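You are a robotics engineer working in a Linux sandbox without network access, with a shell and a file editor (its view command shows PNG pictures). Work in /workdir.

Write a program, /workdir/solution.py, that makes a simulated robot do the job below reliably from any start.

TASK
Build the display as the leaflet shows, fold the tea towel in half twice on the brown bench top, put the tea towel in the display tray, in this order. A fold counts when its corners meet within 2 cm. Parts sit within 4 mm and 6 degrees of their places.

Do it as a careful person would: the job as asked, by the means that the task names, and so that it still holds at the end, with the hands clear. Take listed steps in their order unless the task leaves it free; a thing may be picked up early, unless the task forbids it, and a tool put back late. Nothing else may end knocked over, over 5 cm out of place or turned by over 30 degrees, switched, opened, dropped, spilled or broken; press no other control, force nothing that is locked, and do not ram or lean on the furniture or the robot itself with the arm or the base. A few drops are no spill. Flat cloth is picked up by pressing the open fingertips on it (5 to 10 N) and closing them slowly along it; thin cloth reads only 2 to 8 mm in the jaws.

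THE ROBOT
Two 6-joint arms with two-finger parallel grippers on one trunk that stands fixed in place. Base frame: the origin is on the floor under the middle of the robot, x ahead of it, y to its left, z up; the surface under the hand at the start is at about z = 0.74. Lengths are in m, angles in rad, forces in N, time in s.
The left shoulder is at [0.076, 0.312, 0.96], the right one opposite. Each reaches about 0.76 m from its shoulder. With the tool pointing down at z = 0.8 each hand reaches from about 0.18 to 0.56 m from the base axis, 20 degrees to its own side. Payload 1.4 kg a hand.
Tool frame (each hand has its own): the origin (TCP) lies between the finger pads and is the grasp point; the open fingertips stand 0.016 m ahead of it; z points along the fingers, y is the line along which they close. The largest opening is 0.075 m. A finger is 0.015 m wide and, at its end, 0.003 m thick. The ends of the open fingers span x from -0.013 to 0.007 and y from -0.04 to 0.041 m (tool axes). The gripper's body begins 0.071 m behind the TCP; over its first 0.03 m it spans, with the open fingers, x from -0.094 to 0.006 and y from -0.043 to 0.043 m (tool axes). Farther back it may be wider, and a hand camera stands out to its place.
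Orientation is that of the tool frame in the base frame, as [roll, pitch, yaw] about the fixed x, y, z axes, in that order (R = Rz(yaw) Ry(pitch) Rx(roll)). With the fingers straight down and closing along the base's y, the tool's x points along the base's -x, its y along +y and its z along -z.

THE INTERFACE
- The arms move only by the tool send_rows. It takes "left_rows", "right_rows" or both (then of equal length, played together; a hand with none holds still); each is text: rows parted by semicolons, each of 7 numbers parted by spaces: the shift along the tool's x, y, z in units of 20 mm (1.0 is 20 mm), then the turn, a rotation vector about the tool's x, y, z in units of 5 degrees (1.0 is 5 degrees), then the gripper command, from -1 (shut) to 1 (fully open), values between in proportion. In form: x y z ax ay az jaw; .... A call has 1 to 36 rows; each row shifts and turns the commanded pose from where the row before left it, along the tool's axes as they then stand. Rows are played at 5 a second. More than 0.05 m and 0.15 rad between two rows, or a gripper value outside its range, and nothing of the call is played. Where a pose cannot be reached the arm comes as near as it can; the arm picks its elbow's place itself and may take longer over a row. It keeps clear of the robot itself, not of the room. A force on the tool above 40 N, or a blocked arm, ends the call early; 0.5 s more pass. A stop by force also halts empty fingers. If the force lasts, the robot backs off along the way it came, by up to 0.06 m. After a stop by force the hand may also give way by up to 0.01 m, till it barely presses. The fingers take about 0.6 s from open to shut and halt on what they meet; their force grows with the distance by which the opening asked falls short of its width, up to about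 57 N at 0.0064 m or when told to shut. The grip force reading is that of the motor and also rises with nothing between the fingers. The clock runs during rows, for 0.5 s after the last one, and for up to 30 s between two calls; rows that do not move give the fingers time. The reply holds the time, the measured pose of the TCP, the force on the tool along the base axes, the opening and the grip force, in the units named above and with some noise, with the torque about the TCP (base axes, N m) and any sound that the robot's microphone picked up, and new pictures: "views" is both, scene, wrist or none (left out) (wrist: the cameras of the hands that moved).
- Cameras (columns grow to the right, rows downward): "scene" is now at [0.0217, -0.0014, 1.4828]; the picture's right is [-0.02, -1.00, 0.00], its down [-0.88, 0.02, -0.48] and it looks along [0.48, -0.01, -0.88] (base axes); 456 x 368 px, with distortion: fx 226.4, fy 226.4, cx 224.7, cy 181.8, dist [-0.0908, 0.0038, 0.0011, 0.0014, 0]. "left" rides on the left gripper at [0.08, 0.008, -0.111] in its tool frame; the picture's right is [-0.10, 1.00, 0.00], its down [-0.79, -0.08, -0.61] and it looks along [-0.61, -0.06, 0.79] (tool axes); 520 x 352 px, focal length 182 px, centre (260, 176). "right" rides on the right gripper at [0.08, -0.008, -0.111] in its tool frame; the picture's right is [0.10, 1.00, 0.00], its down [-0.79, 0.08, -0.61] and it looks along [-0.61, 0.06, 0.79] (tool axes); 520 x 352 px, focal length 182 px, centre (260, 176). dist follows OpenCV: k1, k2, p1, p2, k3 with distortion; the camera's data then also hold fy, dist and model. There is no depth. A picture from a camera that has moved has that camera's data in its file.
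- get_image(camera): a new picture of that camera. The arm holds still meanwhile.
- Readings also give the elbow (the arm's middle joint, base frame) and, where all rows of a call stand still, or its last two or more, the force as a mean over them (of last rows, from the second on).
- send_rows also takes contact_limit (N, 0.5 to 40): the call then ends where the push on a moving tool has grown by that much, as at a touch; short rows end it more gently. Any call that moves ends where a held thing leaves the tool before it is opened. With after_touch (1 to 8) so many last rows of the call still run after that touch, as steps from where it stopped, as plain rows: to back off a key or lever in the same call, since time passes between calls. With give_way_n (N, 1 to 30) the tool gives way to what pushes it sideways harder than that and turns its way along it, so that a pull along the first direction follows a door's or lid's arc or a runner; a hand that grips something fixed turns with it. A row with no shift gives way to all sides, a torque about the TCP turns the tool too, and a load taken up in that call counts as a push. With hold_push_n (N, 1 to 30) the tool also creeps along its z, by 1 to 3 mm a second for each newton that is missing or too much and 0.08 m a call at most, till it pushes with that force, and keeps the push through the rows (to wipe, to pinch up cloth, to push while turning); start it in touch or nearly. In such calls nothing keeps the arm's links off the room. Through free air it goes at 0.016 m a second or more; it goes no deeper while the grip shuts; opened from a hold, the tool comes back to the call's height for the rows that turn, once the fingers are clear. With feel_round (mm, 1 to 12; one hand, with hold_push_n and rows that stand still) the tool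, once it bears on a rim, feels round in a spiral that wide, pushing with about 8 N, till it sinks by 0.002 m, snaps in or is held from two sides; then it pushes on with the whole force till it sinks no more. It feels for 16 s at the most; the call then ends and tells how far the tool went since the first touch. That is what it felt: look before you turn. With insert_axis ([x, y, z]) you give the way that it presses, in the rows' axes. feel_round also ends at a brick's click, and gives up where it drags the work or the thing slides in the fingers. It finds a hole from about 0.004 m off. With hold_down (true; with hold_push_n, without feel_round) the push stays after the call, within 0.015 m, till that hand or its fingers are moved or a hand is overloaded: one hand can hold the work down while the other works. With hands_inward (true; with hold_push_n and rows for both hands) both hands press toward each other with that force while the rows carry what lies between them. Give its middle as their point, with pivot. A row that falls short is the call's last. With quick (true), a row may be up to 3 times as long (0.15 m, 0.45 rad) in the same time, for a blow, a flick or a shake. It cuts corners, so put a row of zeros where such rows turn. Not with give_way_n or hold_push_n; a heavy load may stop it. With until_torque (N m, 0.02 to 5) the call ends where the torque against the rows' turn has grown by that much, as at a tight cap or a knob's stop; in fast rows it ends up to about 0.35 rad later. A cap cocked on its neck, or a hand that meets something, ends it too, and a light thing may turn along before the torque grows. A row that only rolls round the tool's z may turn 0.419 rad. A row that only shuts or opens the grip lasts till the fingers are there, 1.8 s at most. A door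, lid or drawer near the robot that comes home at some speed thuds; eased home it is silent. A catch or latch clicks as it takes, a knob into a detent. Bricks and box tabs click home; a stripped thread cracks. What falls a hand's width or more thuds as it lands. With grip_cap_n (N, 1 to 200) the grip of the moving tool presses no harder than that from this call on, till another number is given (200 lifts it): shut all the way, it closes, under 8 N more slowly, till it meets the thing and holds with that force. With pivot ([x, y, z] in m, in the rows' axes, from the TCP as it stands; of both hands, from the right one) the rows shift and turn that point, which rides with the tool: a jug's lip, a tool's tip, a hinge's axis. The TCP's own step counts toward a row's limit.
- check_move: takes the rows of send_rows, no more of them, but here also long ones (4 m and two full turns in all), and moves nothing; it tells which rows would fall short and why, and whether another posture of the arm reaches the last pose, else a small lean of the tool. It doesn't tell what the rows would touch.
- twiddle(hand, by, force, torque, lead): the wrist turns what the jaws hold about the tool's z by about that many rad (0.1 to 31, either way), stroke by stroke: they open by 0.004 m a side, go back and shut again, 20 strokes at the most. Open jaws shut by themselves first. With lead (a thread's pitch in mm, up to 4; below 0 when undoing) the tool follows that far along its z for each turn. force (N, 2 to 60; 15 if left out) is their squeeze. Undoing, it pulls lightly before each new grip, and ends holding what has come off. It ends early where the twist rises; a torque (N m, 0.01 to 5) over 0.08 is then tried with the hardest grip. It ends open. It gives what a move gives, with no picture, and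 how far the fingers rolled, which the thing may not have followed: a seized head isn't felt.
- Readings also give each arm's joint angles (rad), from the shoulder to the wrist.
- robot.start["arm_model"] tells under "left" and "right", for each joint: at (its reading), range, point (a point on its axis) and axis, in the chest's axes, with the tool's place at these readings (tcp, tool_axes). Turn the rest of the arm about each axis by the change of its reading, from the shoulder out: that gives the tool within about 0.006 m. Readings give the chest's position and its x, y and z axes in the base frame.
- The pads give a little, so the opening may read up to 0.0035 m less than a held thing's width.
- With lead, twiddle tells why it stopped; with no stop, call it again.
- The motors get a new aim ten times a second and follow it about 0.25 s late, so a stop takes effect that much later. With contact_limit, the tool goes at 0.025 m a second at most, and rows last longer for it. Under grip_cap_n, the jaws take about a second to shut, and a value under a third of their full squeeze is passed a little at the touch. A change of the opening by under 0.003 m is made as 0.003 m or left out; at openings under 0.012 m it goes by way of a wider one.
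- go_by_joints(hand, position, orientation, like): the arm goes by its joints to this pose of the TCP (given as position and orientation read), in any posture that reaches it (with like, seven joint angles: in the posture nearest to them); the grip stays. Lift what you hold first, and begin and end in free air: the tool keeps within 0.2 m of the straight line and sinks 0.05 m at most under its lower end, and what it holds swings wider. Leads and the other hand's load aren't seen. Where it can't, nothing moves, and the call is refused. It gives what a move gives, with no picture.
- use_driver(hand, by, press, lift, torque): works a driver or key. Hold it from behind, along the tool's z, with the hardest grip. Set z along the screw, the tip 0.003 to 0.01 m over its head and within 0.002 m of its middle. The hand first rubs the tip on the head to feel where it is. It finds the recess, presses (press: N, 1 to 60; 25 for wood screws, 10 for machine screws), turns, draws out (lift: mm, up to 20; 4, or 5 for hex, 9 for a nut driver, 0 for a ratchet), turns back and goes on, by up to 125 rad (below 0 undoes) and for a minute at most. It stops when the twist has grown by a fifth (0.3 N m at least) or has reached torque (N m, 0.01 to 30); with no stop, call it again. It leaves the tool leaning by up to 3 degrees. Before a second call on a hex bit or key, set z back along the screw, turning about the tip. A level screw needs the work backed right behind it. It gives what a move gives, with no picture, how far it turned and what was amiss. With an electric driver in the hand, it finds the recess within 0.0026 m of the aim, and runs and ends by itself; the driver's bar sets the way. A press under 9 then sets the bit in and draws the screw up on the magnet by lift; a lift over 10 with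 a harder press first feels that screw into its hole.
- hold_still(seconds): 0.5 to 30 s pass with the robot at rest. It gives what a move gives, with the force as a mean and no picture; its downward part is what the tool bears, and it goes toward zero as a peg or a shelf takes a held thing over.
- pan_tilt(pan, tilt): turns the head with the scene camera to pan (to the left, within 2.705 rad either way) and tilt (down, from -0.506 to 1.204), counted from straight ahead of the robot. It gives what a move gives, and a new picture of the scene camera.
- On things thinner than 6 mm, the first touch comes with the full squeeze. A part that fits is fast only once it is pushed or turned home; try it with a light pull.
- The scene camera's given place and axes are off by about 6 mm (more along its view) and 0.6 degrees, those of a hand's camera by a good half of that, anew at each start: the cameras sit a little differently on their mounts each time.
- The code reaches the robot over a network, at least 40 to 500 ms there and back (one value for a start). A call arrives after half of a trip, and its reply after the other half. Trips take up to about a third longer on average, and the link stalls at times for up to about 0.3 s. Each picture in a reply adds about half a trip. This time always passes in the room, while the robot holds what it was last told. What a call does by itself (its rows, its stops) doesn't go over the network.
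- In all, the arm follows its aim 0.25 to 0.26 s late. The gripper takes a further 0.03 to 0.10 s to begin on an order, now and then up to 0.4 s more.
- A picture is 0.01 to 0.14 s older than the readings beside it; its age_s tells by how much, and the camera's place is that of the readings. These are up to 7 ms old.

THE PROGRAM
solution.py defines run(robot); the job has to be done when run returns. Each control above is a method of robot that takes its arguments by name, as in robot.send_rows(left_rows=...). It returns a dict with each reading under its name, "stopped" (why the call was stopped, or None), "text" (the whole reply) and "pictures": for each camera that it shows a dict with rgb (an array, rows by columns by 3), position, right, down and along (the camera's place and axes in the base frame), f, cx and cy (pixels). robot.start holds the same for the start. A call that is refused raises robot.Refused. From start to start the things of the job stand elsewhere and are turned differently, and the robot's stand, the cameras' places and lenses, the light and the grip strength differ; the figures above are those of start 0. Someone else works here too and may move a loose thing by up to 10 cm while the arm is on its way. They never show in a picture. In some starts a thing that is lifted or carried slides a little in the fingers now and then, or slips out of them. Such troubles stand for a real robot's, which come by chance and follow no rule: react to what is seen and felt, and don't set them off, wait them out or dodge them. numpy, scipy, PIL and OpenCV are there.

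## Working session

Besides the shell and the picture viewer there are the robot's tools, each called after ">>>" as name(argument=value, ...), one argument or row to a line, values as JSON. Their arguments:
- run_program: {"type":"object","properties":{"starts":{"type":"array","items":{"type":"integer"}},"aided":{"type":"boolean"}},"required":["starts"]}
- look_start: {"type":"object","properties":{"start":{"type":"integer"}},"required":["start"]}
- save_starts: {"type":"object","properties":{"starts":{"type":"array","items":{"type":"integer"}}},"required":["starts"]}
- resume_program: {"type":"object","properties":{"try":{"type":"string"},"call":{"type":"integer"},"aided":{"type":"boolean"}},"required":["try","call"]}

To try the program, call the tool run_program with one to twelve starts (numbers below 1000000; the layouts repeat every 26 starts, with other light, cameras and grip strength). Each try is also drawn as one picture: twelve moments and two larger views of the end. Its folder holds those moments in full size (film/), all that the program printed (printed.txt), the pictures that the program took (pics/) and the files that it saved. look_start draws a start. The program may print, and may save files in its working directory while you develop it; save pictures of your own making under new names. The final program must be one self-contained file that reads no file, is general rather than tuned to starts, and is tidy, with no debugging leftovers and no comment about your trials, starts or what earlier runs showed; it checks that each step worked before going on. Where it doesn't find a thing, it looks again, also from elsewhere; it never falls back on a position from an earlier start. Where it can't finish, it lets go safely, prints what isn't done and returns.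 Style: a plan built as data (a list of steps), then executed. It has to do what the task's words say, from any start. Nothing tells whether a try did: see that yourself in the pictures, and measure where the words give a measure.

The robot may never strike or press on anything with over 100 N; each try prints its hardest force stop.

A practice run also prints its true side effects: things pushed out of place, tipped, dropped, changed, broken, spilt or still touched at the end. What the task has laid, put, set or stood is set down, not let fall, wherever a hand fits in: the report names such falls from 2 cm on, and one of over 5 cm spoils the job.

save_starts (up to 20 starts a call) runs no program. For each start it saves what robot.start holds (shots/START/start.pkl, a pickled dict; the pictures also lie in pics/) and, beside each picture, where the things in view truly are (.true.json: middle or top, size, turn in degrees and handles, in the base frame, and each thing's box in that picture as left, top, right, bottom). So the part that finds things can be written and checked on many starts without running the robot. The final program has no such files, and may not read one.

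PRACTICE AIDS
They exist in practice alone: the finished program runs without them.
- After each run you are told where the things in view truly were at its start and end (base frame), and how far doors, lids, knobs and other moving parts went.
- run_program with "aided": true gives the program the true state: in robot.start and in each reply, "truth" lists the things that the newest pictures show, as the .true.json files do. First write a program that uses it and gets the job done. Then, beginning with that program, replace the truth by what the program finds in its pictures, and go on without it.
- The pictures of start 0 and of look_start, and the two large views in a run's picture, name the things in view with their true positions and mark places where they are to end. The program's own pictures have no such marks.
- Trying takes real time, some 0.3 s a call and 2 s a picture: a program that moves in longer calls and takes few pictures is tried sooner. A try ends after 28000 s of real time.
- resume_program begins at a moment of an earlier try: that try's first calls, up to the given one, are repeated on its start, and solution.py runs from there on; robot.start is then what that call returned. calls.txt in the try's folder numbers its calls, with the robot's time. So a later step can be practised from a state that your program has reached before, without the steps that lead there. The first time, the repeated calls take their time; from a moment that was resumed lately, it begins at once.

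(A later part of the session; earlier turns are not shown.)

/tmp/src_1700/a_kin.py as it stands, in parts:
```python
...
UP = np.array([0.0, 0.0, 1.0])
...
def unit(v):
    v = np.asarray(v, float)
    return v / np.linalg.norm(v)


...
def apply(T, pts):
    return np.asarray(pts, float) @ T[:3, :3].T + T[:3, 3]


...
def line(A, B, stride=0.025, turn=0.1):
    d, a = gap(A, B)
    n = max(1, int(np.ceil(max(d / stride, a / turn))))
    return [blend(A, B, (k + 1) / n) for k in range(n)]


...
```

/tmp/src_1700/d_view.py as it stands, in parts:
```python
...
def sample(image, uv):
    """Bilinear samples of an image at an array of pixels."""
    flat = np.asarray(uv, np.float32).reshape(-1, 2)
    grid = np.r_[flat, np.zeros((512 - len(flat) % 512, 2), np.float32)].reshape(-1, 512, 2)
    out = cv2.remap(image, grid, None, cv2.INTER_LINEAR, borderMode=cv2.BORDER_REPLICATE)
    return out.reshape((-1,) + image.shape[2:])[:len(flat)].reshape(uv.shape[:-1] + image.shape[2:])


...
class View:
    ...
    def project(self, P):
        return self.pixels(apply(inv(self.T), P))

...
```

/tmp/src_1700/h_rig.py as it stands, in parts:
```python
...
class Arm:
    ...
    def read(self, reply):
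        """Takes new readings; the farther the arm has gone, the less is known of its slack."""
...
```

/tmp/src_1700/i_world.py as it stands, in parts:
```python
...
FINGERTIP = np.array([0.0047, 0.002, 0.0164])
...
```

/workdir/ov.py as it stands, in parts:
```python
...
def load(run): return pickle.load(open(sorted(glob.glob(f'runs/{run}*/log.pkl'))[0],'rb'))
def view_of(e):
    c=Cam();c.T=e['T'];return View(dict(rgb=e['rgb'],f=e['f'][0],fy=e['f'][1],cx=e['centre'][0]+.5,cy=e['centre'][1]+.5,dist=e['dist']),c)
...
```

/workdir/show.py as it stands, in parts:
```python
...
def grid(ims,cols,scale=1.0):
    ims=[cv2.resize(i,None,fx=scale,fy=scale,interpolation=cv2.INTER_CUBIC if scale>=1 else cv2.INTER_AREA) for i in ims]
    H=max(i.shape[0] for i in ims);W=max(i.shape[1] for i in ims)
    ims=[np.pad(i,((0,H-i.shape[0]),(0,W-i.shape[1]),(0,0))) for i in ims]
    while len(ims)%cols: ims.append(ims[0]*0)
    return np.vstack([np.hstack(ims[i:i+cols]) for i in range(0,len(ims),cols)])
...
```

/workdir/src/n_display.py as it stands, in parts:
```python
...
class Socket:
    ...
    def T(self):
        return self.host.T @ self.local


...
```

```bash
cd /workdir && cat src/h_rig.py src/j_moves.py
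```

```text
OPENING = 0.075
DEAD_BAND = np.radians([[-0.53, -1.45, -0.9, -0.9, -0.7, -0.7], [0.5, 1.2, 0.6, 0.7, 0.6, 0.65]])
BACKLASH = np.radians([0.16, 0, 0, 0, 0, 0])
STIFFNESS = np.array([80.0, 80, 80, 15, 10, 10])
SLACK = spread(1.5, 0.35)


class Trouble(Exception):
    """A step did not work out."""


def jaw_for(width):
    return float(np.clip(2 * width / OPENING - 1, -1, 1))


def motor_pose(reply, side):
    return pose(reply[side + "_position"], Rotation.from_euler("xyz", reply[side + "_orientation"]).as_matrix())


def joint_readings(reply, side):
    """The six joint angles, taken from the tool's pose where that gives them more finely."""
    q = np.delete(np.array(reply[side + "_joint angles"], float), 2)
    finer = ik(side, motor_pose(reply, side))
    return finer if finer is not None and np.abs(finer - q).max() < 0.004 else q


class Arm:
    """One arm: what its motors report, the aim that it was last given, and its calibrated frames."""

    def __init__(self, side, belief, start):
        self.side, self.belief = side, belief
        self.joints = Joints(belief, side, joint_readings(start, side))
        self.hand = Frame(belief, self.joints, pose(), SLACK)
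        mount = inv(motor_pose(start, side)) @ stated_pose(start["pictures"][side])
        self.camera = Frame(belief, self.hand, mount, spread(3.0, 0.4))
        self.aim, self.aim_known, self.jaw, self.holding = self.q, True, 1.0, 0.0
        self.band, self.way, self.turned = DEAD_BAND.copy(), np.zeros(6), self.q
        self.read(start)

    @property
    def q(self):
        return self.joints.q

    @property
    def tool(self):
        return self.hand.T

    def read(self, reply):
        """Takes new readings; the farther the arm has gone, the less is known of its slack."""
        motors = joint_readings(reply, self.side)
        q = self.turned = np.clip(self.turned, motors - BACKLASH, motors + BACKLASH)
        gone = np.linalg.norm(q - self.q)
        if gone > 0.003:
            keep = np.exp(-gone / 0.7)
            self.hand.local = blend(pose(), self.hand.local, keep)
            self.belief.forget(self.hand, SLACK * (1.02 - keep ** 2), keep)
        self.joints.q = q
        self.width = reply[self.side + "_gripper_width"]
        self.force = np.array(reply[self.side + "_contact_force"])

    def solve(self, T):
        """The motor readings at which the tool truly stands at T, or None."""
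        q = ik(self.side, inv(self.joints.parent.T) @ T @ inv(self.hand.local))
        return None if q is None else q - self.joints.local

    def need(self, T):
        """The motor readings for a pose, or for one a little nearer where the arm is too short."""
        for nearer in np.arange(0, 0.025, 0.002):
            q = self.solve(shifted(T, unit(arm_base(self.side) - T[:3, 3]) * nearer))
            if q is not None:
                return q
        raise Trouble(f"the {self.side} arm cannot reach {T[:3, 3].round(3)}")

    def pressing(self, T, point, force):
        """The joint angles to aim at, so that the tool, held up at T by a touch at a point, presses with this force."""
        q, local = self.need(T), apply(inv(T), point)
        levers = np.array([apply(self.tool_at(q + turn), local) - apply(self.tool_at(q), local) for turn in np.eye(6) * 1e-5])
        return q + levers @ force / 1e-5 / STIFFNESS

    def ease(self, T):
        """How far (rad) the arm stays from its limits and from full stretch with the tool at T."""
        q = self.solve(T)
        if q is None:
            return -1.0
        return min((q - Q_LOW).min(), (Q_HIGH - q).min(), 0.5 * (q[2] - FORE_BEND - 0.15))

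    def comfort(self, T):
        """Rates a pose: higher away from the limits and with a straighter wrist."""
        ease = self.ease(T)
        return ease if ease < 0 else min(ease, 0.35) - 0.05 * np.abs(self.solve(T)[4:] - (np.pi / 2, 0)).sum()

    def tool_at(self, q):
        return self.joints.parent.T @ fk(self.side, q + self.joints.local) @ self.hand.local

    def solids(self, q, width):
        """The hand's and the links' solids at these joint angles; the upper arm comes last."""
        base = self.joints.parent.T
        return (hand_solids(self.side, self.tool_at(q), width)
                + [(s, base @ T) for s, T in link_solids(self.side, q + self.joints.local)])

    def aims_for(self, qs):
        """Aims that lead each joint by its friction band, so that the arm itself follows qs."""
        aims, here, self.way = [], self.q, np.zeros(6)
        idle = np.radians(0.12)
        lead = np.clip(self.aim - self.q, self.band[0] + idle, self.band[1] - idle)
        for q in qs:
            going = np.abs(q - here) > np.radians(0.07)
            way = np.where(going, np.sign(q - here), self.way)
            self.way, self.turned = way, np.where(way != self.way, here, self.turned)
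            here = np.where(going, q, here)
            aim = here + np.where(self.way == 0, lead, np.where(self.way > 0, self.band[1], self.band[0]))
            aims.append(np.clip(aim, Q_LOW + 0.005, Q_HIGH - 0.005))
        return aims

    def learn(self):
        """After a move through free air, the lead of each joint that was to move shows its band's edge."""
        self.aim_known &= np.abs(self.aim - self.q).max() < np.radians(3.5)
        for edge, way in enumerate((-1, 1)):
            change = np.where(self.way == way, self.aim - self.q - self.band[edge], 0)
            self.band[edge] += change
            self.band[1 - edge] += 0.4 * change
        self.band = np.clip(self.band, DEAD_BAND - np.radians(0.9), DEAD_BAND + np.radians(0.9))


class Rig:
    """Both arms and the calls that move them."""

    def __init__(self, robot, belief):
        self.robot = robot
        self.arm = {side: Arm(side, belief, robot.start) for side in SIDE}
        self.stopped, self.slipped = None, False

    def take(self, reply):
        for arm in self.arm.values():
            arm.read(reply)
        self.stopped, self.slipped = reply["stopped"], "held thing left" in str(reply["stopped"])
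        return reply

    def rows_for(self, aims, jaws):
        """Joint aims and jaw commands, cut into steps that the robot accepts."""
        count = max(len(a) for a in aims.values())
        tracks, rows = {}, {side: [] for side in aims}
        for side, a in aims.items():
            arm = self.arm[side]
            j = list(jaws.get(side, [arm.jaw]))
            tracks[side] = [np.r_[arm.aim, arm.jaw]] + [np.r_[a[min(k, len(a) - 1)], j[min(k, len(j) - 1)]]
                                                        for k in range(count)]
        for k in range(count):
            gaps = [gap(fk(side, t[k]), fk(side, t[k + 1])) for side, t in tracks.items()]
            parts = 1 + int(max(max(d / 0.042, a / 0.13) for d, a in gaps))
            for side, t in tracks.items():
                rows[side] += list(np.linspace(t[k], t[k + 1], parts + 1)[1:])
        return rows

    def play(self, aims, jaws=None):
        """Sends joint aims, one list per arm. Returns whether all of them were played."""
        rows = self.rows_for(aims, jaws or {})
        for first in range(0, len(rows[next(iter(rows))]), 36):
            text = {}
            for side in rows:
                poses = [fk(side, self.arm[side].aim)] + [fk(side, row) for row in rows[side][first:first + 36]]
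                lines = []
                for A, B, row in zip(poses, poses[1:], rows[side][first:]):
                    D = inv(A) @ B
                    numbers = [*(D[:3, 3] / 0.02), *(rotvec(D[:3, :3]) / np.radians(5)), np.clip(row[6], -1, 1)]
                    lines.append(" ".join(f"{v:.5f}" for v in numbers))
                text[side + "_rows"] = "; ".join(lines)
            reply = self.take(self.robot.send_rows(**text))
            for side in rows:
                arm, last = self.arm[side], rows[side][first:first + 36][-1]
                arm.aim, arm.jaw = last[:6], last[6]
                if self.stopped or f"{side} hand out of reach" in reply["text"]:
                    arm.aim, arm.aim_known = arm.q, arm.aim_known and self.slipped
            if self.stopped:
                return False
        return True

    def resync(self, side):
        """Gives the arm its own place as its aim, after a call that left the aim unknown."""
        arm = self.arm[side]
        q, M = arm.q, fk(side, arm.q)
        angles = Rotation.from_matrix(M[:3, :3]).as_euler("xyz")
        self.take(self.robot.go_by_joints(hand=side, position=M[:3, 3].tolist(), orientation=angles.tolist(),
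                                          like=np.insert(q, 2, 0.0).tolist()))
        arm.aim, arm.aim_known, arm.band = q, True, DEAD_BAND.copy()

    def track(self, paths, jaws=None, free=True):
        """Moves the arms through lists of joint angles; `free` says that they touch nothing."""
        aims = {side: self.arm[side].aims_for(qs) for side, qs in paths.items()}
        done = self.play({side: a + a[-1:] for side, a in aims.items()}, jaws)
        if done and free:
            for side in paths:
                self.arm[side].learn()
        return done

    def follow(self, paths, **options):
        """Moves the tools through lists of poses."""
        return self.track({side: [self.arm[side].need(T) for T in poses] for side, poses in paths.items()}, **options)

    def move(self, side, T, stride=0.02, turn=0.1, **options):
        return self.follow({side: line(self.arm[side].tool, T, stride, turn)}, **options)

    def settle(self, goals, within=0.001, tries=4):
        """Corrects small misses of the tools in free air."""
        for _ in range(tries):
            off = {side: [T] for side, T in goals.items() if np.dot(gap(self.arm[side].tool, T), (1, 0.06)) > within}
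            if not off:
                return
            self.follow(off)

    def work_jaws(self, widths, rest=3):
        """Takes the jaws through lists of widths while the arms hold still."""
        return self.play({side: [self.arm[side].aim] * (len(steps) + rest) for side, steps in widths.items()},
                         {side: [jaw_for(width) for width in steps] for side, steps in widths.items()})

    def set_jaws(self, widths, rows=1, rest=3):
        return self.work_jaws({side: np.linspace((self.arm[side].jaw + 1) * OPENING / 2, width, rows + 1)[1:]
                               for side, width in widths.items()}, rest)


OTHER = {"left": "right", "right": "left"}
SIGHT = np.array([-np.sin(0.26), 0, np.cos(0.26)])
EYE = np.array([0.08, 0, -0.111])


def viewpoint(target, distance, heading, tilt, aside=0.0):
    """The tool pose at which the hand's camera sees a target just past the fingers, or to one side of them."""
    R = tool_axes(heading, tilt)
    return pose(target - R @ SIGHT * distance, rz(aside) @ R) @ pose(-EYE)


def drawn_back(T, distance):
    return T @ pose([0, 0, -distance])


def grow_trees(start, goal, passable):
    """Joint angles that lead from start to goal, found by growing a tree from each end; or None."""
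    rng, trees = np.random.default_rng(0), [[[start]], [[goal]]]
    low = np.maximum(np.minimum(start, goal) - 0.8, Q_LOW + (0.05, 0.05, 0.45, 0.05, 0.05, 0.05))
    high = np.minimum(np.maximum(start, goal) + 0.8, Q_HIGH - 0.05)

    def nearest(tree, q):
        return min(tree, key=lambda branch: np.linalg.norm((branch[-1] - q) * (3, 3, 2, 1, 1, 0.7)))

    for k in range(500):
        aim = rng.uniform(low, high)
        branch = nearest(trees[k % 2], aim)
        q = branch[-1] + (aim - branch[-1]) * rng.uniform(0.05, 0.5)
        if passable(branch[-1], q):
            trees[k % 2].append(branch + [q])
            other = nearest(trees[1 - k % 2], q)
            if passable(q, other[-1]):
                way, stops = (branch + [q] + other[::-1])[::1 - 2 * (k % 2)], [start]
                while len(way) > 1:
                    way = way[next((j for j in range(len(way) - 1, 1, -1) if passable(way[0], way[j])), 1):]
                    stops.append(way[0])
                return stops
    return None


class Mover:
    """Moves the arms through the room without touching what is known to be there."""

    def __init__(self, world):
        self.world, self.rig, self.arm = world, world.rig, world.arm
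        self.care = 1.0

    def held(self, side):
        return [thing for thing in self.world.things if thing.parent is self.arm[side].hand]

    def obstacles(self, side, ignore=(), other_arm=True):
        other, held = self.arm[OTHER[side]], self.held(side)
        things = [s for thing in self.world.things if thing not in ignore and thing not in held for s in thing.solids]
        return things + BENCH + BEAM + (other.solids(other.q, other.width) if other_arm else [])

    def room(self, side, q, obstacles, width=None, enough=0.03, load=True):
        """The least distance of the arm, and what it holds, from the obstacles at these joint angles."""
        arm = self.arm[side]
        solids = arm.solids(q, arm.width if width is None else width)
        held = [s for thing in self.held(side) if load for s in placed(thing.shape.solids, arm.tool_at(q) @ thing.local)]
        return min(clearance(solids[:-1] + held, obstacles, enough), clearance(solids[:-3] + held, solids[-1:], enough))

    def fits(self, side, T, obstacles, margin, ease=0.1, **options):
        """Whether a pose keeps its margins to obstacles and limits; both shrink with `care` when a plan is hard to find."""
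        arm, margin = self.arm[side], max(margin * self.care, 0.0005)
        return arm.ease(T) > ease * self.care and self.room(side, arm.solve(T), obstacles, enough=margin, **options) >= margin

    def within_reach(self, side, T):
        """The pose, drawn in toward the shoulder as far as needed."""
        inward = unit((arm_base(side) - T[:3, 3]) * (1, 1, 0))
        for _ in range(20):
            if self.arm[side].ease(T) > 0.1:
                break
            T = shifted(T, inward * 0.015)
        return T

    def route(self, side, T):
        """A clear way to a pose, as joint angles, or None."""
        arm, obstacles = self.arm[side], self.obstacles(side)
        ends, poses = [arm.q, arm.need(T)], [arm.tool, T]
        rooms = [self.room(side, q, obstacles) for q in ends]

        def steps(a, b):
            count = 1 + int(max(gap(arm.tool_at(a), arm.tool_at(b))[0] / 0.025, np.abs(b - a).max() / 0.1))
            return list(np.linspace(a, b, count + 1)[1:])

        def clear(q):
            away = [np.dot(gap(arm.tool_at(q), P), (1, 0.05)) for P in poses]
            need = min(margin, *(room - 0.003 + 12 * margin * d for room, d in zip(rooms, away)))
            return self.room(side, q, obstacles, enough=max(need, 0.001)) >= need

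        def passable(a, b):
            path = steps(a, b)
            return all(clear(q) for q in path[3::4] + path[1::4] + path[::2])

        for margin in (0.025, 0.012):
            stops = None
            for lifts in ((), (0.04, 0.04), (0.1, 0.03), (0.03, 0.1), (0.1, 0.1), (0.17, 0.17)):
                detour = [self.within_reach(side, shifted(P, UP * lift)) for P, lift in zip(poses, lifts)]
                if all(arm.ease(P) > 0.02 for P in detour):
                    way = [ends[0], *map(arm.solve, detour), ends[1]]
                    if all(map(passable, way, way[1:])):
                        stops = way
                        break
            stops = stops or grow_trees(*ends, passable)
            if stops:
                return [q for a, b in zip(stops, stops[1:]) for q in steps(a, b)]
        return None

    def go(self, side, T):
        """Goes to a pose through free air."""
        arm = self.arm[side]
        for _ in range(2):
            if not arm.aim_known:
                self.rig.resync(side)
            path = self.route(side, T)
            if path is None:
                raise Trouble(f"no clear way for the {side} arm")
            before = path[-2] if len(path) > 1 else arm.q
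            path[-1:] = [before + (path[-1] - before) * share for share in (0.6, 0.9, 1.0)]
            if not self.rig.track({side: path}):
                raise Trouble(f"the {side} arm was stopped: {self.rig.stopped}")
            if arm.aim_known:
                return
        raise Trouble(f"the {side} arm does not follow its aim")

    def park(self, side):
        """Takes a hand out to its own side, clear of the head's view."""
        self.go(side, pose([0.36, -0.56 * SIDE[side], 1.1], tool_axes(-0.35 * SIDE[side], 1.3)))

    def make_way(self, side, place):
        """Parks a hand that is near a place where the other one is to work."""
        if np.linalg.norm((self.arm[side].tool[:3, 3] - place)[:2]) < 0.35:
            self.park(side)

    def viewpoints(self, side, target, wishes, more_obstacles=()):
        """Clear poses near the wished (distance, heading from the shoulder's, tilt) that look at a target."""
        outward, obstacles = heading_of(target - arm_base(side)), self.obstacles(side) + list(more_obstacles)
        for distance, heading, tilt in wishes:
            for more in (0, 0.04, 0.08, 0.14):
                T = self.within_reach(side, viewpoint(target, distance + more, outward + heading, tilt + more))
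                if self.fits(side, T, obstacles, 0.03):
                    yield T
                    break
```

```bash
cd /workdir && cat t94.py t95.py && python3 t94.py 052_start272,052_start292,052_start296,052_start308 F2 right 2>&1 | tail -5; ls runs | tail -14
```

```text
from ov import *
import re
# t94.py run_start,... : left pictures of the F2 pinch (first and last strip) and scene before
os.environ['RAW']='1';ims=[]
for r in sys.argv[1].split(','):
    L=load(r);txt=open('runs/%s/printed.txt'%r).read();n=int(re.findall(r'(\d+) %s W'%sys.argv[2],txt)[0])
    c=[e for e in L if e['cam']==sys.argv[3] and e['n']<n][-4:]
    ims+=[draw(e,1.0,(110,90,410,300)) for e in (c[0],c[-1])]
    for e in ([e for e in L if e['cam']=='scene' and e['n']<c[0]['n']][-2],[e for e in L if e['cam']=='scene' and e['n']>=n][0]):
        ims.append(cv2.resize(draw(e,2.0,(130,100,330,240)),(300,210)))
    T=c[0]['tools'];print(r,{h:(T[h][0][:3,3].round(3),T[h][0][:3,2].round(2)) for h in T})
cv2.imwrite('v/a.png',grid(ims,4,1))
from ov import *
import re
for run in sys.argv[1].split(','):
  for d in sorted(glob.glob('runs/%s_*'%run)):
    txt=open(d+'/printed.txt').read();m=re.findall(r'w ([\d.]+) ([\d.]+) L\S+ s\d+ +(\d+) F2 W(\d+) (\S+) (\S+)',txt)
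    if not m: continue
    wl,wr,n,W,p03,p12=m[0];n=int(n);L=load(d[5:]);c=[e for e in L if e['cam']=='left' and e['n']<n and not any(not isinstance(x,str) for x in e['notes'])][-4:]
    tip=lambda e,h:apply(e['tools'][h][0],TIPS)
    t0=[t for t in c[0]['truth'] if t['name']=='tea towel'][0];C=np.array(t0['own_corners']);u=unit((C[0]+C[3]-C[1]-C[2])*(1,1,0));v=np.cross(UP,u);v*=np.sign(v[1])
    y0=C.mean(0)@v
    e=[e for e in L if e['cam']=='scene' and e['n']>=n][0];t=[t for t in e['truth'] if t['name']=='tea towel'][0];Q=np.array(t['corners']);sz=sorted(np.linalg.norm((Q-np.roll(Q,1,0))[:,:2],axis=1)*1000)
    Q0=np.array(t0['corners'])
    print(d[5:8],d[-3:],'W'+W,p03,p12,'w',wl,wr,'| L',*['%.0f'%((tip(e,'left')@v-y0)*1000) for e in c],'z%.0f'%(tip(c[0],'left')[2]*1000-740),'R',*['%.0f'%((tip(e,'right')@v-y0)*1000) for e in c],'| spine %.0f'%(((Q0@v).max()-y0)*1000),'top',round(t0['top_z']*1000-740),'size %.0f'%sz[-1],'tilt',*['%.0f'%np.degrees(np.arccos(-c[0]['tools'][h][0][2,2])) for h in SIDE])
052_start272 {'left': (array([0.424, 0.094, 0.756]), array([ 0.02, -0.29, -0.96])), 'right': (array([ 0.445, -0.112,  0.757]), array([-0.04,  0.29, -0.96]))}
052_start292 {'left': (array([0.331, 0.084, 0.756]), array([ 0.01, -0.15, -0.99])), 'right': (array([ 0.367, -0.116,  0.758]), array([-0.07,  0.42, -0.91]))}
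052_start296 {'left': (array([0.331, 0.09 , 0.757]), array([ 0.02, -0.15, -0.99])), 'right': (array([ 0.363, -0.112,  0.757]), array([-0.08,  0.42, -0.9 ]))}
052_start308 {'left': (array([0.365, 0.089, 0.756]), array([ 0.02, -0.15, -0.99])), 'right': (array([ 0.398, -0.114,  0.758]), array([-0.07,  0.43, -0.9 ]))}
051_start308
051_start311
052_start260
052_start263
052_start265
052_start268
052_start272
052_start279
052_start287
052_start292
052_start296
052_start300
052_start308
052_start311
```

View /workdir/v/a.png

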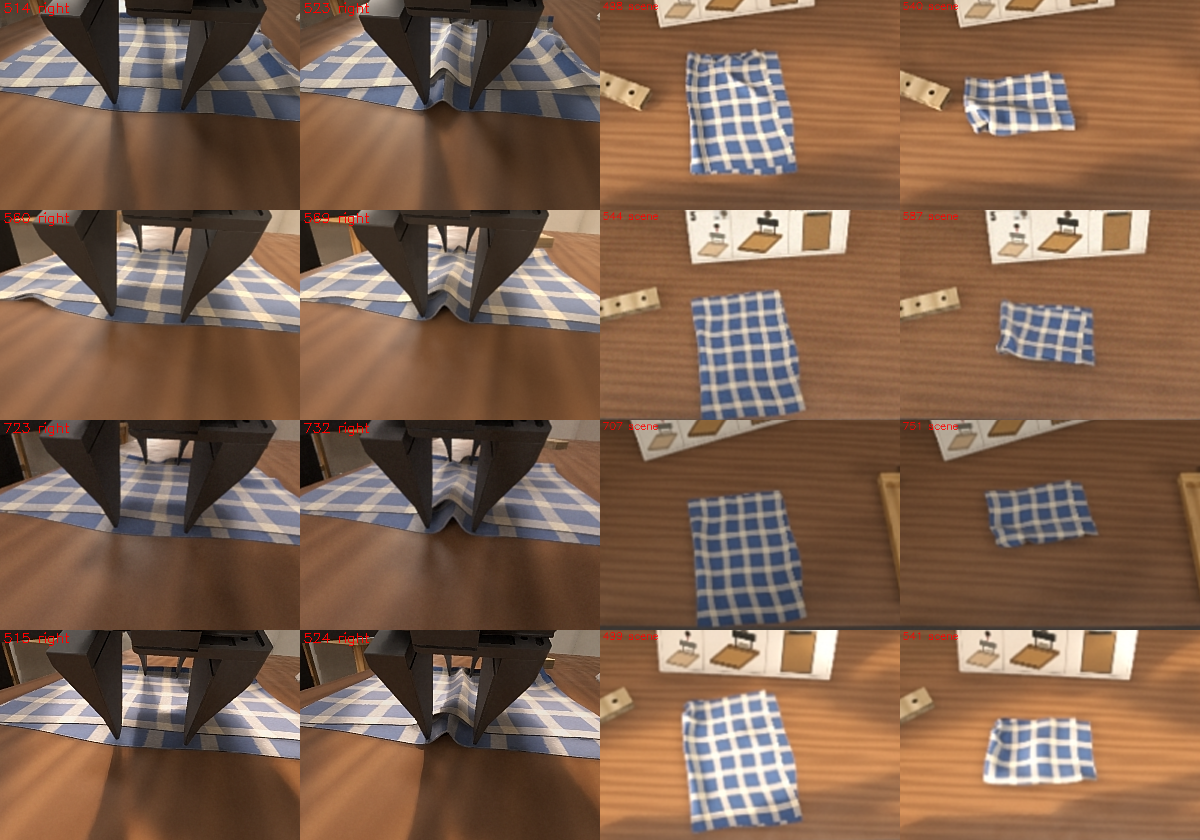

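```bash
cd /workdir && cat lib.py ov.py src/d_view.py | head -230; for d in runs/04[5-9]_* runs/05*; do echo -n "$(basename $d):$(grep -c 'F2 W' $d/printed.txt) "; done
```

```text
import glob,pickle,json,sys
for _f in sorted(glob.glob('/workdir/src/*.py')): exec(compile(open(_f).read(),_f,'exec'))
from show import grid
np.set_printoptions(precision=3,suppress=True,linewidth=180)
def wire(v,solids,scale=2,flip=True,col=(0,255,0)):
    im=cv2.resize(v.rgb[:,:,::-1].astype(np.uint8),None,fx=scale,fy=scale,interpolation=cv2.INTER_CUBIC)
    for s,T in solids:
        P=apply(inv(v.T)@T,s.skin);P=P[P[:,2]>0.01]
        if len(P)<3: continue
        uv=np.clip((v.pixels(P)+0.5)*scale-0.5,-5000,5000)
        cv2.polylines(im,[cv2.convexHull(np.rint(uv).astype(np.int32))],True,col,1)
    return im[::-1,::-1].copy() if flip else im
def load_state(run,n):
    names={k:v for k,v in globals().items() if isinstance(v,(type,Shape))};names['spy']=None
    class U(pickle.Unpickler):
        def persistent_load(s,k): return names[k]
    return U(open(glob.glob(f'/workdir/runs/{run}*/state_{n}.pkl')[0],'rb')).load()
def who(job,side,q,ignore=()):
    arm=job.arm[side];o=job.arm[OTHER[side]];mine=arm.solids(q,arm.width);held=[s for t in job.held(side) for s in placed(t.shape.solids,arm.tool_at(q)@t.local)]
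    groups={t.name:t.solids for t in job.world.things if t not in job.held(side) and t not in ignore};groups.update(bench=BENCH,beam=BEAM,other=o.solids(o.q,o.width))
    out={k:round(clearance(mine[:-1]+held,g),4) for k,g in groups.items()};out['self']=round(clearance(mine[:-3]+held,mine[-1:]),4)
    return {k:float(v) for k,v in out.items() if v<0.03}
"""ov.py RUN cols scale n[:x0,y0,x1,y1]...  (n = call number, or a-b range); no n: list notes. RAW=1: no overlay"""
from lib import *
import os
SH={'leaflet':LEAFLET,'tray':TRAY,'post block':BLOCK,'sign':SIGN,'label':LABEL,'hoop':HOOP,'first post':POST,'second post':POST}
class Cam: pass
def load(run): return pickle.load(open(sorted(glob.glob(f'runs/{run}*/log.pkl'))[0],'rb'))
def view_of(e):
    c=Cam();c.T=e['T'];return View(dict(rgb=e['rgb'],f=e['f'][0],fy=e['f'][1],cx=e['centre'][0]+.5,cy=e['centre'][1]+.5,dist=e['dist']),c)
def draw(e,scale,crop=None):
    v=view_of(e);im=cv2.resize(e['rgb'][:,:,::-1],None,fx=scale,fy=scale,interpolation=cv2.INTER_CUBIC)
    if not os.environ.get('RAW'):
        for name,T in e['things'].items():
            P,_=SH[name].outline(apply(inv(T),v.T[:3,3]));uv=v.project(apply(T,P))
            for p in np.rint((uv[v.shows(uv)]+.5)*scale-.5).astype(int): cv2.circle(im,tuple(map(int,p)),int(scale>1.9),(0,255,0),-1)
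        for pts in (e.get('extra') or []):
            uv=v.project(np.atleast_2d(pts))
            for p in np.rint((uv[v.shows(uv)]+.5)*scale-.5).astype(int): cv2.circle(im,tuple(map(int,p)),1,(0,0,255),-1)
    if e['cam']!='scene': im=im[::-1,::-1]
    if crop: x0,y0,x1,y1=[int(c*scale) for c in crop];im=im[y0:y1,x0:x1]
    im=im.copy();cv2.putText(im,'%d %s'%(e['n'],e['cam']),(3,12),0,0.45,(0,0,255),1);return im
if __name__=='__main__':
    if len(sys.argv)<=3:
        lo,hi=map(int,sys.argv[2].split('-')) if len(sys.argv)>2 else (0,9999)
        for e in load(sys.argv[1]):
            if lo<=e['n']<=hi: print(e['n'],e['cam'][0],'; '.join(str(x if isinstance(x,str) else x[:2]) for x in e['notes']))
        sys.exit()
    ims=[]
    for run in sys.argv[1].split(','):
        L=load(run)
        for a in sys.argv[4:]:
            a,*c=a.split(':');crop=list(map(int,c[0].split(','))) if c else None
            if a.startswith('L'): sel=L[-int(a[1:]):][:1]
            else: lo,hi=(list(map(int,a.split('-')))*2)[:2];sel=[e for e in L if lo<=e['n']<=hi]
            ims+=[draw(e,float(sys.argv[3]),crop) for e in sel]
    cv2.imwrite('v/a.png',grid(ims,int(sys.argv[2]),1))


# Colours against the bench's own, as means and widths of blueness, pinkness and log brightness.
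COLOURS = {
    "bench": ((0.02, 0.0, 0.03), (0.09, 0.04, 0.22)),
    "pine": ((-0.04, -0.17, 0.42), (0.10, 0.06, 0.22)),
    "khaki": ((0.27, -0.10, 0.35), (0.08, 0.04, 0.25)),
    "cream": ((0.50, -0.03, 0.65), (0.11, 0.05, 0.28)),
    "green": ((0.60, -0.16, -0.28), (0.12, 0.06, 0.35)),
    "dark wood": ((-0.13, 0.0, -0.67), (0.13, 0.07, 0.2)),
    "pink": ((0.05, 0.85, -0.15), (0.2, 0.3, 0.35)),
    "blue": ((0.95, 0.10, 0.35), (0.22, 0.08, 0.3)),
    "grey": ((0.52, 0.02, -0.6), (0.12, 0.05, 0.35)),
}


def sample(image, uv):
    """Bilinear samples of an image at an array of pixels."""
    flat = np.asarray(uv, np.float32).reshape(-1, 2)
    grid = np.r_[flat, np.zeros((512 - len(flat) % 512, 2), np.float32)].reshape(-1, 512, 2)
    out = cv2.remap(image, grid, None, cv2.INTER_LINEAR, borderMode=cv2.BORDER_REPLICATE)
    return out.reshape((-1,) + image.shape[2:])[:len(flat)].reshape(uv.shape[:-1] + image.shape[2:])


def stated_pose(picture):
    axes = np.array([picture["right"], picture["down"], picture["along"]], float).T
    return pose(picture["position"], Rotation.from_matrix(axes).as_matrix())


class View:
    """A picture with the lens that took it and the frame of its camera."""

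    def __init__(self, picture, camera):
        self.rgb = np.asarray(picture["rgb"], np.float32)
        self.height, self.width = self.rgb.shape[:2]
        self.camera = camera
        self.f = np.array([picture["f"], picture.get("fy", picture["f"])], float)
        self.centre = np.array([picture["cx"], picture["cy"]], float) - 0.5
        self.dist = np.asarray(picture.get("dist", np.zeros(5)), float)
        self.slopes, self.tints, self.shades = {}, {}, None

    @property
    def T(self):
        return self.camera.T

    def pixels(self, P):
        """Pixels of points given in the camera's frame."""
        xy = np.where(P[..., 2:] > 0.01, P[..., :2] / np.maximum(P[..., 2:], 0.01), 9.0)
        if self.dist.any():
            k1, k2, p1, p2, k3 = self.dist
            x, y = xy[..., 0], xy[..., 1]
            r2 = np.minimum(x * x + y * y, 3.0)
            k = 1 + r2 * (k1 + r2 * (k2 + r2 * k3))
            xy = np.stack([x * k + 2 * p1 * x * y + p2 * (r2 + 2 * x * x),
                           y * k + p1 * (r2 + 2 * y * y) + 2 * p2 * x * y], -1)
        return xy * self.f + self.centre

    def project(self, P):
        return self.pixels(apply(inv(self.T), P))

    def on_level(self, uv, z):
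        """Where the rays through these pixels meet a level plane."""
        K = np.array([[self.f[0], 0, self.centre[0]], [0, self.f[1], self.centre[1]], [0, 0, 1]])
        xy = cv2.undistortPoints(np.asarray(uv, float).reshape(-1, 1, 2), K, self.dist).reshape(-1, 2)
        T = self.T
        d = np.c_[xy, np.ones(len(xy))] @ T[:3, :3].T
        return T[:3, 3] + d * ((z - T[2, 3]) / np.minimum(d[:, 2], -1e-3))[:, None]

    def shows(self, uv, border=3):
        return ((uv > border) & (uv < np.array([self.width, self.height]) - 1 - border)).all(-1)

    def across(self, P, tangents):
        """Pixels of edge points in the camera's frame, and the edges' normals in the picture."""
        uv = self.pixels(P)
        t = self.pixels(P + tangents * 1e-3) - uv
        t /= np.linalg.norm(t, axis=-1, keepdims=True) + 1e-9
        return uv, np.stack([-t[..., 1], t[..., 0]], -1)

    def contrast(self, uv, normals, blur):
        """How fast the colour changes along and across the normals, per pixel."""
        if blur not in self.slopes:
            smooth = cv2.GaussianBlur(self.rgb, (0, 0), blur)
            self.slopes[blur] = [cv2.Sobel(smooth, cv2.CV_32F, dx, 1 - dx, ksize=1) / 2 for dx in (1, 0)]
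        gx, gy = (sample(g, uv) for g in self.slopes[blur])
        nx, ny = normals[..., :1], normals[..., 1:]
        return np.linalg.norm(gx * nx + gy * ny, axis=-1), np.linalg.norm(gx * ny - gy * nx, axis=-1)

    def tones(self):
        """Blueness, pinkness and log brightness of each pixel against the bench's."""
        if self.shades is None:
            r, g, b = np.moveaxis(np.log(cv2.GaussianBlur(self.rgb, (0, 0), 0.7) + 4), -1, 0)
            tones = np.dstack([b - r, r + b - 2 * g, g])
            uv = self.project(lattice((0.2, 0.9), (-0.7, 0.7), (BENCH_Z, BENCH_Z), (70, 140, 1)))
            seen = sample(tones, uv[self.shows(uv)])
            wood = np.array([-0.73, -0.01, 4.55], np.float32)
            for width in (0.09, 0.06):
                brown = (np.abs(seen - wood) < (0.22, width, 0.7)).all(1)
                if brown.sum() > 40:
                    wood = np.median(seen[brown], 0)
            self.shades = tones - wood
        return self.shades

    def tint(self, colour):
        """For each pixel, how likely it has this colour rather than another."""
        if not self.tints:
            odds = {name: (1 + (((self.tones() - np.float32(mean)) / np.float32(width)) ** 2).sum(-1) / 8) ** -5.5
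                    for name, (mean, width) in COLOURS.items()}
            total = sum(odds.values()) + 0.004
            self.tints = {name: value / total for name, value in odds.items()}
        return self.tints[colour]
045_start156:1 045_start158:1 045_start161:1 045_start164:1 045_start168:0 045_start175:1 045_start183:1 045_start186:0 045_start189:1 045_start196:1 045_start202:1 045_start204:1 046_start156:1 046_start158:1 046_start161:1 046_start164:1 046_start168:1 046_start175:1 046_start183:1 046_start186:1 046_start189:1 046_start196:1 046_start202:1 046_start204:1 047_start156:0 048_start156:1 048_start158:1 048_start161:1 048_start166:1 048_start168:1 048_start175:1 048_start183:1 048_start186:0 048_start189:1 048_start196:1 048_start202:1 048_start207:1 049_start156:1 049_start158:1 049_start161:1 049_start166:1 049_start168:1 049_start175:1 049_start183:1 049_start186:1 049_start189:1 049_start196:1 049_start202:1 049_start207:0 050_start156:1 050_start158:1 050_start161:1 050_start166:1 050_start168:0 050_start175:1 050_start183:1 050_start186:1 050_start189:1 050_start196:1 050_start202:1 050_start207:1 051_start260:1 051_start263:0 051_start265:1 051_start268:1 051_start272:1 051_start279:1 051_start287:1 051_start292:0 051_start296:1 051_start300:0 051_start308:0 051_start311:1 052_start260:0 052_start263:1 052_start265:0 052_start268:1 052_start272:1 052_start279:1 052_start287:0 052_start292:1 052_start296:1 052_start300:0 052_start308:1 052_start311:1 
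```

```bash
cd /workdir && cat > t96.py <<'E'
from ov import *
import re
ims=[];rows=[]
for run in sys.argv[1].split(','):
  for d in sorted(glob.glob('runs/%s_*'%run)):
    txt=open(d+'/printed.txt').read();m=re.findall(r'w ([\d.]+) ([\d.]+) L\S+(?: s\d+)? +(\d+) F2 W(\d+) (\S+) (\S+)',txt)
    if not m: continue
    wl,wr,n,W,p03,p12=m[0];n=int(n);L=load(d[5:]);c=[e for e in L if e['cam']=='right' and e['n']<n and not any(not isinstance(x,str) for x in e['notes'])][-4:]
    e=c[0];T=e['tools']['right'][0];v=view_of(e)
    u=unit(T[:3,1]*(1,1,0));inw=np.cross(UP,u);inw*=np.sign(inw[1]);u=np.cross(inw,UP)
    tip=apply(T,FINGERTIP*(1,0,1));tip[2]+=0.001
    a,b=np.meshgrid(np.arange(-.07,.07,.001/1.05),np.arange(.06,-.02,-.001/1.05))
    im=sample(e['rgb'],v.project(tip+a[...,None]*u+b[...,None]*inw))[:,:,::-1].copy()
    cv2.line(im,(0,63),(8,63),(0,0,255));cv2.line(im,(139,63),(147,63),(0,0,255))
    im=np.vstack([im,np.zeros((13,im.shape[1],3),np.uint8)])
    cv2.putText(im,'%s.%s w%s W%s'%(d[6:8],d[-3:],wr,W),(1,im.shape[0]-3),0,0.42,(255,255,255),1);rows.append((float(wr),im))
rows.sort(key=lambda r:r[0])
cv2.imwrite('v/a.png',grid([r[1] for r in rows],8,1))
E
python3 t96.py 048,049,050,051,052
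```

```text
(no output)
```

View /workdir/v/a.png

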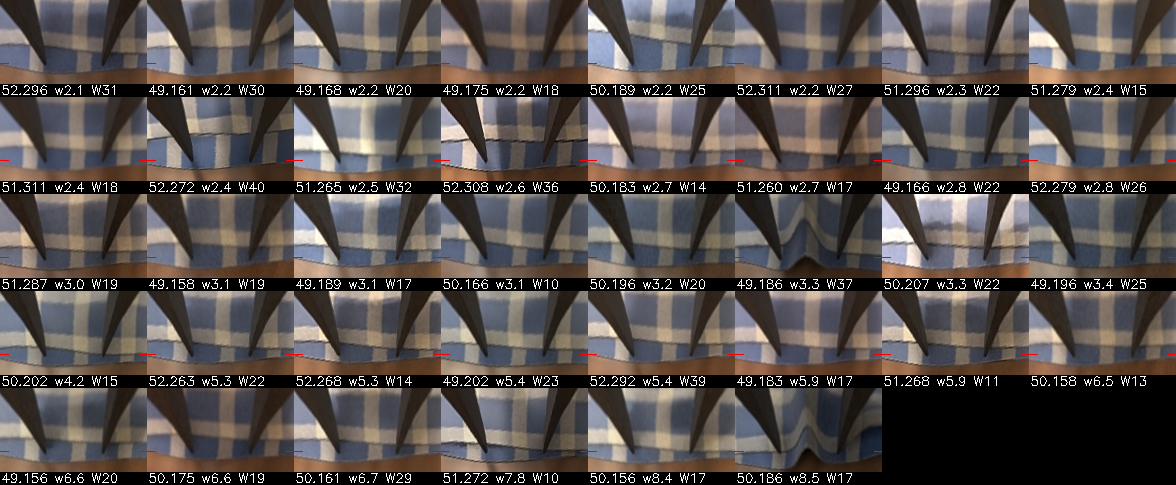

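```bash
cd /workdir && cat t91.py exp/cloth1.py; which gcc g++ cc clang; python3 -c "import numba" ; for d in runs/04[3-9]_* runs/05[01]*; do grep -q ' S W' $d/printed.txt && echo $(basename $d) $(grep -o 'F2 W[^t]*' $d/printed.txt) '|' $(grep -o 'w [0-9. ]* L[^ ]*\( s0\)\? *[0-9]* S W[^t]*' $d/printed.txt); done
```

```text
from ov import *
import re
# corner offsets at each scene picture from F1 on, in the frame of c2/c3 side: prints when they change
for d in sorted(glob.glob('runs/%s_start*'%sys.argv[1])):
    try: L=pickle.load(open(d+'/log.pkl','rb'))
    except: continue
    steps={int(a):int(b) for a,b in re.findall(r'(\d+):(\d+) ',open(d+'/printed.txt').read())}
    out=[]
    for k in map(int,sys.argv[2].split(',')):
        if k not in steps: continue
        e=[e for e in L if e['n']>steps[k] and e['cam']=='scene' and any(t['name']=='tea towel' for t in e['truth'] or [])]
        if not e: continue
        t=[t for t in e[0]['truth'] if t['name']=='tea towel'][0];C=np.array(t['own_corners'])*1000
        if k<=15:
            u=unit((C[0]+C[3]-C[1]-C[2])*(1,1,0));v=np.cross(UP,u);mid=np.array(t['centre'])*1000-C.mean(0);v*=np.sign(v@mid)
            f=lambda a,b,s:'%d,%d'%(s*(C[a]-C[b])@u,(C[a]-C[b])@v)
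            out.append('%d: %s %s'%(k,f(0,3,1),f(1,2,-1)))
        else:
            m=(C[2]+C[3])/2;out.append('%d: '%k+' '.join('%d,%d'%tuple((C[j]-m)[:2]) for j in (0,3,1))+' z%d'%np.ptp(C[:,2]))
    if out: print(d[-3:],' | '.join('%-24s'%o for o in out))
def towel_truth():
    t=[t for t in DEV['spy'].truth if t['name']=='tea towel']
    return (np.array(t[0]['own_corners']),t[0]) if t else (None,None)
def report(job,tag):
    for s in SIDE: job.park(s)
    v=job.world.picture('scene')
    C,t=towel_truth();o=job.world.towel
    d=lambda a,b:'%d,%d'%tuple((C[a]-C[b])[:2]*1000)
    worst=max(np.linalg.norm(C[a]-C[b]) for a,b in (((0,3),(1,2)) if tag in ('F1','R') else product(range(4),range(4))))
    k=np.argsort(C[:,2]) if tag=='F2' else 0
    print(' ',DEV['spy'].n,tag,'W%d'%(worst*1000),d(0,3),d(1,2),*([d(0,1),d(3,2)] if tag!='F1' else []),'t%d'%(t['top_z']*1000-740),t['lies_open'],*([''.join(map(str,k))] if tag=='F2' else []))
    if tag=='S':
        y=[t for t in DEV['spy'].truth if t['name']=='display tray' and 'top' in t][0]
        P=(np.array(t['corners'])-y['top'])@rz(np.radians(y['yaw']));print('  in tray',(1000*(np.array([.1115,.144])-np.abs(P[:,:2]).max(0))).round())
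    return worst
def note(job,tag):
    if isinstance(tag,list): return print(' a',*['-' if m is None else '%.0f'%(m*1000) for m in tag],end='')
    if isinstance(tag,tuple): return print(' s'+'/'.join('%.0f,%.0f'%tuple(t*1000) for t in tag),end='')
    if isinstance(tag,float): return print(' m%.0f'%(tag*1000),end='')
    if tag=='shut': print(' w',*['%.1f'%(a.width*1000) for a in job.arm.values()],'L%.1f s%.0f'%(job.lay_now.lean,1000*getattr(job.lay_now,'sweep',0)),end='')
    if job.folds in PAR.get('watch',()) and tag in PAR.get('tags',('down','shut',2,4,6,'open')):
        for h in SIDE:
            job.world.picture(h);DEV['extra']=None;DEV['notes'].append((job.folds,tag,job.lay_now.crease,job.lay_now.goal))
Job.note=note
def experiment(job):
    n=int(re.findall(r'start(\d+)',os.getcwd())[0]);V=CONFIG.get('par',[{}]);V=V[(int(re.findall(r'runs/(\d+)',os.getcwd())[0]) if CONFIG.get('resume') else n//26)%len(V)];PAR.update(V);print(V) if CONFIG.get('resume') else 0
    try: towel_steps(job)
    finally: look_away(job)
def look_away(job):
    job.rig.robot.pan_tilt(pan=2.6,tilt=-0.5)
def towel_steps(job):
    plan=make_plan(job)
    for k,(name,f,*a) in enumerate(plan):
        if 4<=k<=9 or k<DEV['step'] or k>PAR.get('last',99): continue
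        DEV['step']=k;dev_save()
        for more in range(3):
            try: f(*a);break
            except Trouble as e:
                print(' ',k,e)
                if 'caught' not in str(e): return
        else: return
        tag={13:'F1',15:'F2',18:'S'}.get(k)
        if tag and report(job,tag)>0.06: return
    DEV['step']=len(plan);dev_save()
044_start104 F2 W21 -3,-12 -12,-5 8,4 -1,11 |
044_start109 F2 W42 -6,8 -25,12 30,3 11,7 |
044_start116 F2 W31 -7,10 -4,-17 2,31 5,3 |
044_start123 F2 W22 -9,-4 -14,-6 10,7 5,5 |
044_start134 F2 W47 -4,-2 -6,6 42,5 40,13 |
044_start137 F2 W16 -4,4 -7,7 8,8 5,11 |
044_start139 F2 W18 -8,8 -9,6 4,11 3,9 |
044_start144 F2 W21 0,1 -10,-4 9,19 -1,14 |
044_start150 F2 W34 -9,0 -32,10 22,6 -1,16 |
045_start156 F2 W15 -5,9 -11,2 9,10 3,3 |
045_start158 F2 W14 -4,9 -6,5 8,8 6,4 |
045_start161 F2 W25 2,5 -9,-8 19,16 8,3 |
045_start164 F2 W14 -5,4 -9,-3 5,13 1,6 |
045_start175 F2 W15 -2,3 -5,-5 5,14 2,6 |
045_start189 F2 W54 -12,11 -52,-9 39,27 -1,7 |
045_start196 F2 W21 -7,5 0,-10 -3,18 4,3 |
045_start202 F2 W11 -7,-2 -5,1 4,-1 6,2 |
045_start204 F2 W12 -3,-1 -6,3 8,3 5,7 |
046_start156 F2 W16 -10,-3 0,2 -11,-8 -1,-2 |
046_start161 F2 W24 -12,-12 -4,-12 -9,-7 -1,-6 |
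046_start164 F2 W21 -11,-6 -3,-3 -12,-11 -4,-8 |
046_start175 F2 W20 -11,-5 1,1 -13,-12 -1,-5 |
046_start186 F2 W34 -8,0 -1,7 -9,-31 -2,-23 |
046_start189 F2 W27 -15,-9 -1,16 -13,-20 1,5 |
046_start196 F2 W28 -9,-4 -1,9 -11,-24 -3,-11 |
046_start204 F2 W26 -17,-17 -5,2 -12,-20 0,-1 |
047_start156 |
048_start156 F2 W32 -27,-8 1,9 -26,-15 2,3 |
048_start158 F2 W37 1,12 6,36 -16,-18 -11,5 |
048_start161 F2 W31 -17,7 6,27 -21,-21 2,-1 |
048_start166 F2 W18 -17,-8 -1,0 -14,-6 2,2 |
048_start168 F2 W25 -14,-2 2,12 -16,-17 0,-2 |
048_start175 F2 W19 -19,1 -4,9 -14,-6 1,2 |
048_start183 F2 W21 -14,-8 -5,-9 -9,-6 0,-7 |
048_start189 F2 W18 -15,-4 3,7 -15,-1 3,10 |
048_start196 F2 W34 -27,-11 -1,9 -24,-22 2,-1 |
048_start202 F2 W37 -13,11 10,35 -19,-15 4,8 |
048_start207 F2 W24 -20,-3 1,9 -20,-11 1,1 |
049_start156 F2 W20 -15,-3 -3,6 -12,-12 0,-3 | w 3.2 3.2 L-0.3 s0 240 S W9 4,-4 -5,-4 4,-4 -5,-4
049_start158 F2 W19 -17,-2 -1,9 -14,-10 2,1 | w 3.7 4.8 L-0.1 s0 278 S W25 -18,-9 -21,-4 5,-8 2,-3
049_start161 F2 W30 -19,4 7,28 -23,-17 3,7 | w 3.3 1.9 L-0.3 s0 286 S W26 -4,0 6,24 2,-18 12,6
049_start166 F2 W22 -21,-9 -4,0 -15,-11 2,-2 | w 2.8 3.1 L-0.5 s0 255 S W20 -14,-13 -6,-7 -7,-4 1,2
049_start168 F2 W20 -19,0 0,9 -17,-6 2,3 | w 3.2 2.5 L-0.5 s0 281 S W17 -14,-8 -3,-2 -6,0 5,6
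049_start175 F2 W18 -16,1 0,8 -13,-5 3,2 | w 3.4 5.0 L-0.5 s0 261 S W15 -13,-3 -8,0 -3,2 2,5
049_start183 F2 W17 -11,-3 -2,-2 -11,-8 -2,-7 | w 6.1 8.8 L-0.5 s0 285 S W15 -12,-3 -2,-3 -1,-6 9,-6
049_start186 F2 W37 -11,9 19,31 -9,-6 21,15 | w 7.5 7.3 L-0.5 s0 302 S W31 8,8 10,27 1,-4 3,15
049_start189 F2 W17 -12,-7 -4,-2 -9,-9 -1,-4 | w 7.7 3.3 L-0.3 s0 269 S W17 -9,-12 -7,-3 2,-13 4,-4
049_start202 F2 W23 -23,-3 -3,9 -16,-10 4,2 | w 3.2 1.6 L-0.5 s0 256 S W80 -13,-16 -62,-42 50,28 2,2
051_start260 F2 W17 -15,-8 -2,3 -9,-8 4,3 | w 3.3 2.7 L-0.2 s0 622 S W24 -13,-19 -9,-8 -1,-4 3,6
051_start265 F2 W32 -6,-1 -24,0 25,-2 7,-1 | w 6.5 4.3 L-0.2 s0 607 S W36 -9,-8 -7,0 14,-32 16,-23
051_start268 F2 W11 -7,-1 -8,-2 0,-1 -1,-2 | w 7.3 2.5 L-0.5 s0 670 S W18 -2,-3 9,-2 6,5 17,6
051_start272 F2 W10 -8,-3 -1,-3 -4,-3 3,-3 | w 3.1 3.7 L-0.3 s0 632 S W23 -1,-5 -2,-8 -4,-13 -5,-17
051_start279 F2 W15 -12,-3 -1,7 -7,-9 4,1 | w 6.6 3.8 L-0.2 s0 597 S W19 -15,-11 -11,1 -3,-15 1,-2
051_start287 F2 W19 -11,-1 -1,9 -7,-15 3,-4 | w 4.3 7.8 L-0.2 s0 635 S W20 -1,-3 -6,5 -1,-18 -6,-10
051_start296 F2 W22 -12,0 -5,12 1,-12 8,0 | w 2.9 4.7 L-0.3 s0 669 S W16 0,5 1,8 4,-4 5,-1
051_start311 F2 W18 -15,3 -1,12 -9,-9 5,0 | w 3.6 4.0 L-0.2 s0 598 S W17 -12,2 -5,12 -5,-10 2,0which: no gcc in (/usr/local/sbin:/usr/local/bin:/usr/sbin:/usr/bin:/sbin:/bin)
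which: no g++ in (/usr/local/sbin:/usr/local/bin:/usr/sbin:/usr/bin:/sbin:/bin)
which: no cc in (/usr/local/sbin:/usr/local/bin:/usr/sbin:/usr/bin:/sbin:/bin)
which: no clang in (/usr/local/sbin:/usr/local/bin:/usr/sbin:/usr/bin:/sbin:/bin)
Traceback (most recent call last):
  File "<string>", line 1, in <module>
    import numba
ModuleNotFoundError: No module named 'numba'
```

```bash
cd /workdir && python3 t95.py 049,050,051,052 | awk '{print $1,$2,$3,$4,$5,"w",$7,$8,"L",$11,$15,"R",$17,"spine",$23,"top",$25}' | sort -k7,7n | column -t
```

```text
bash: column: command not found
```

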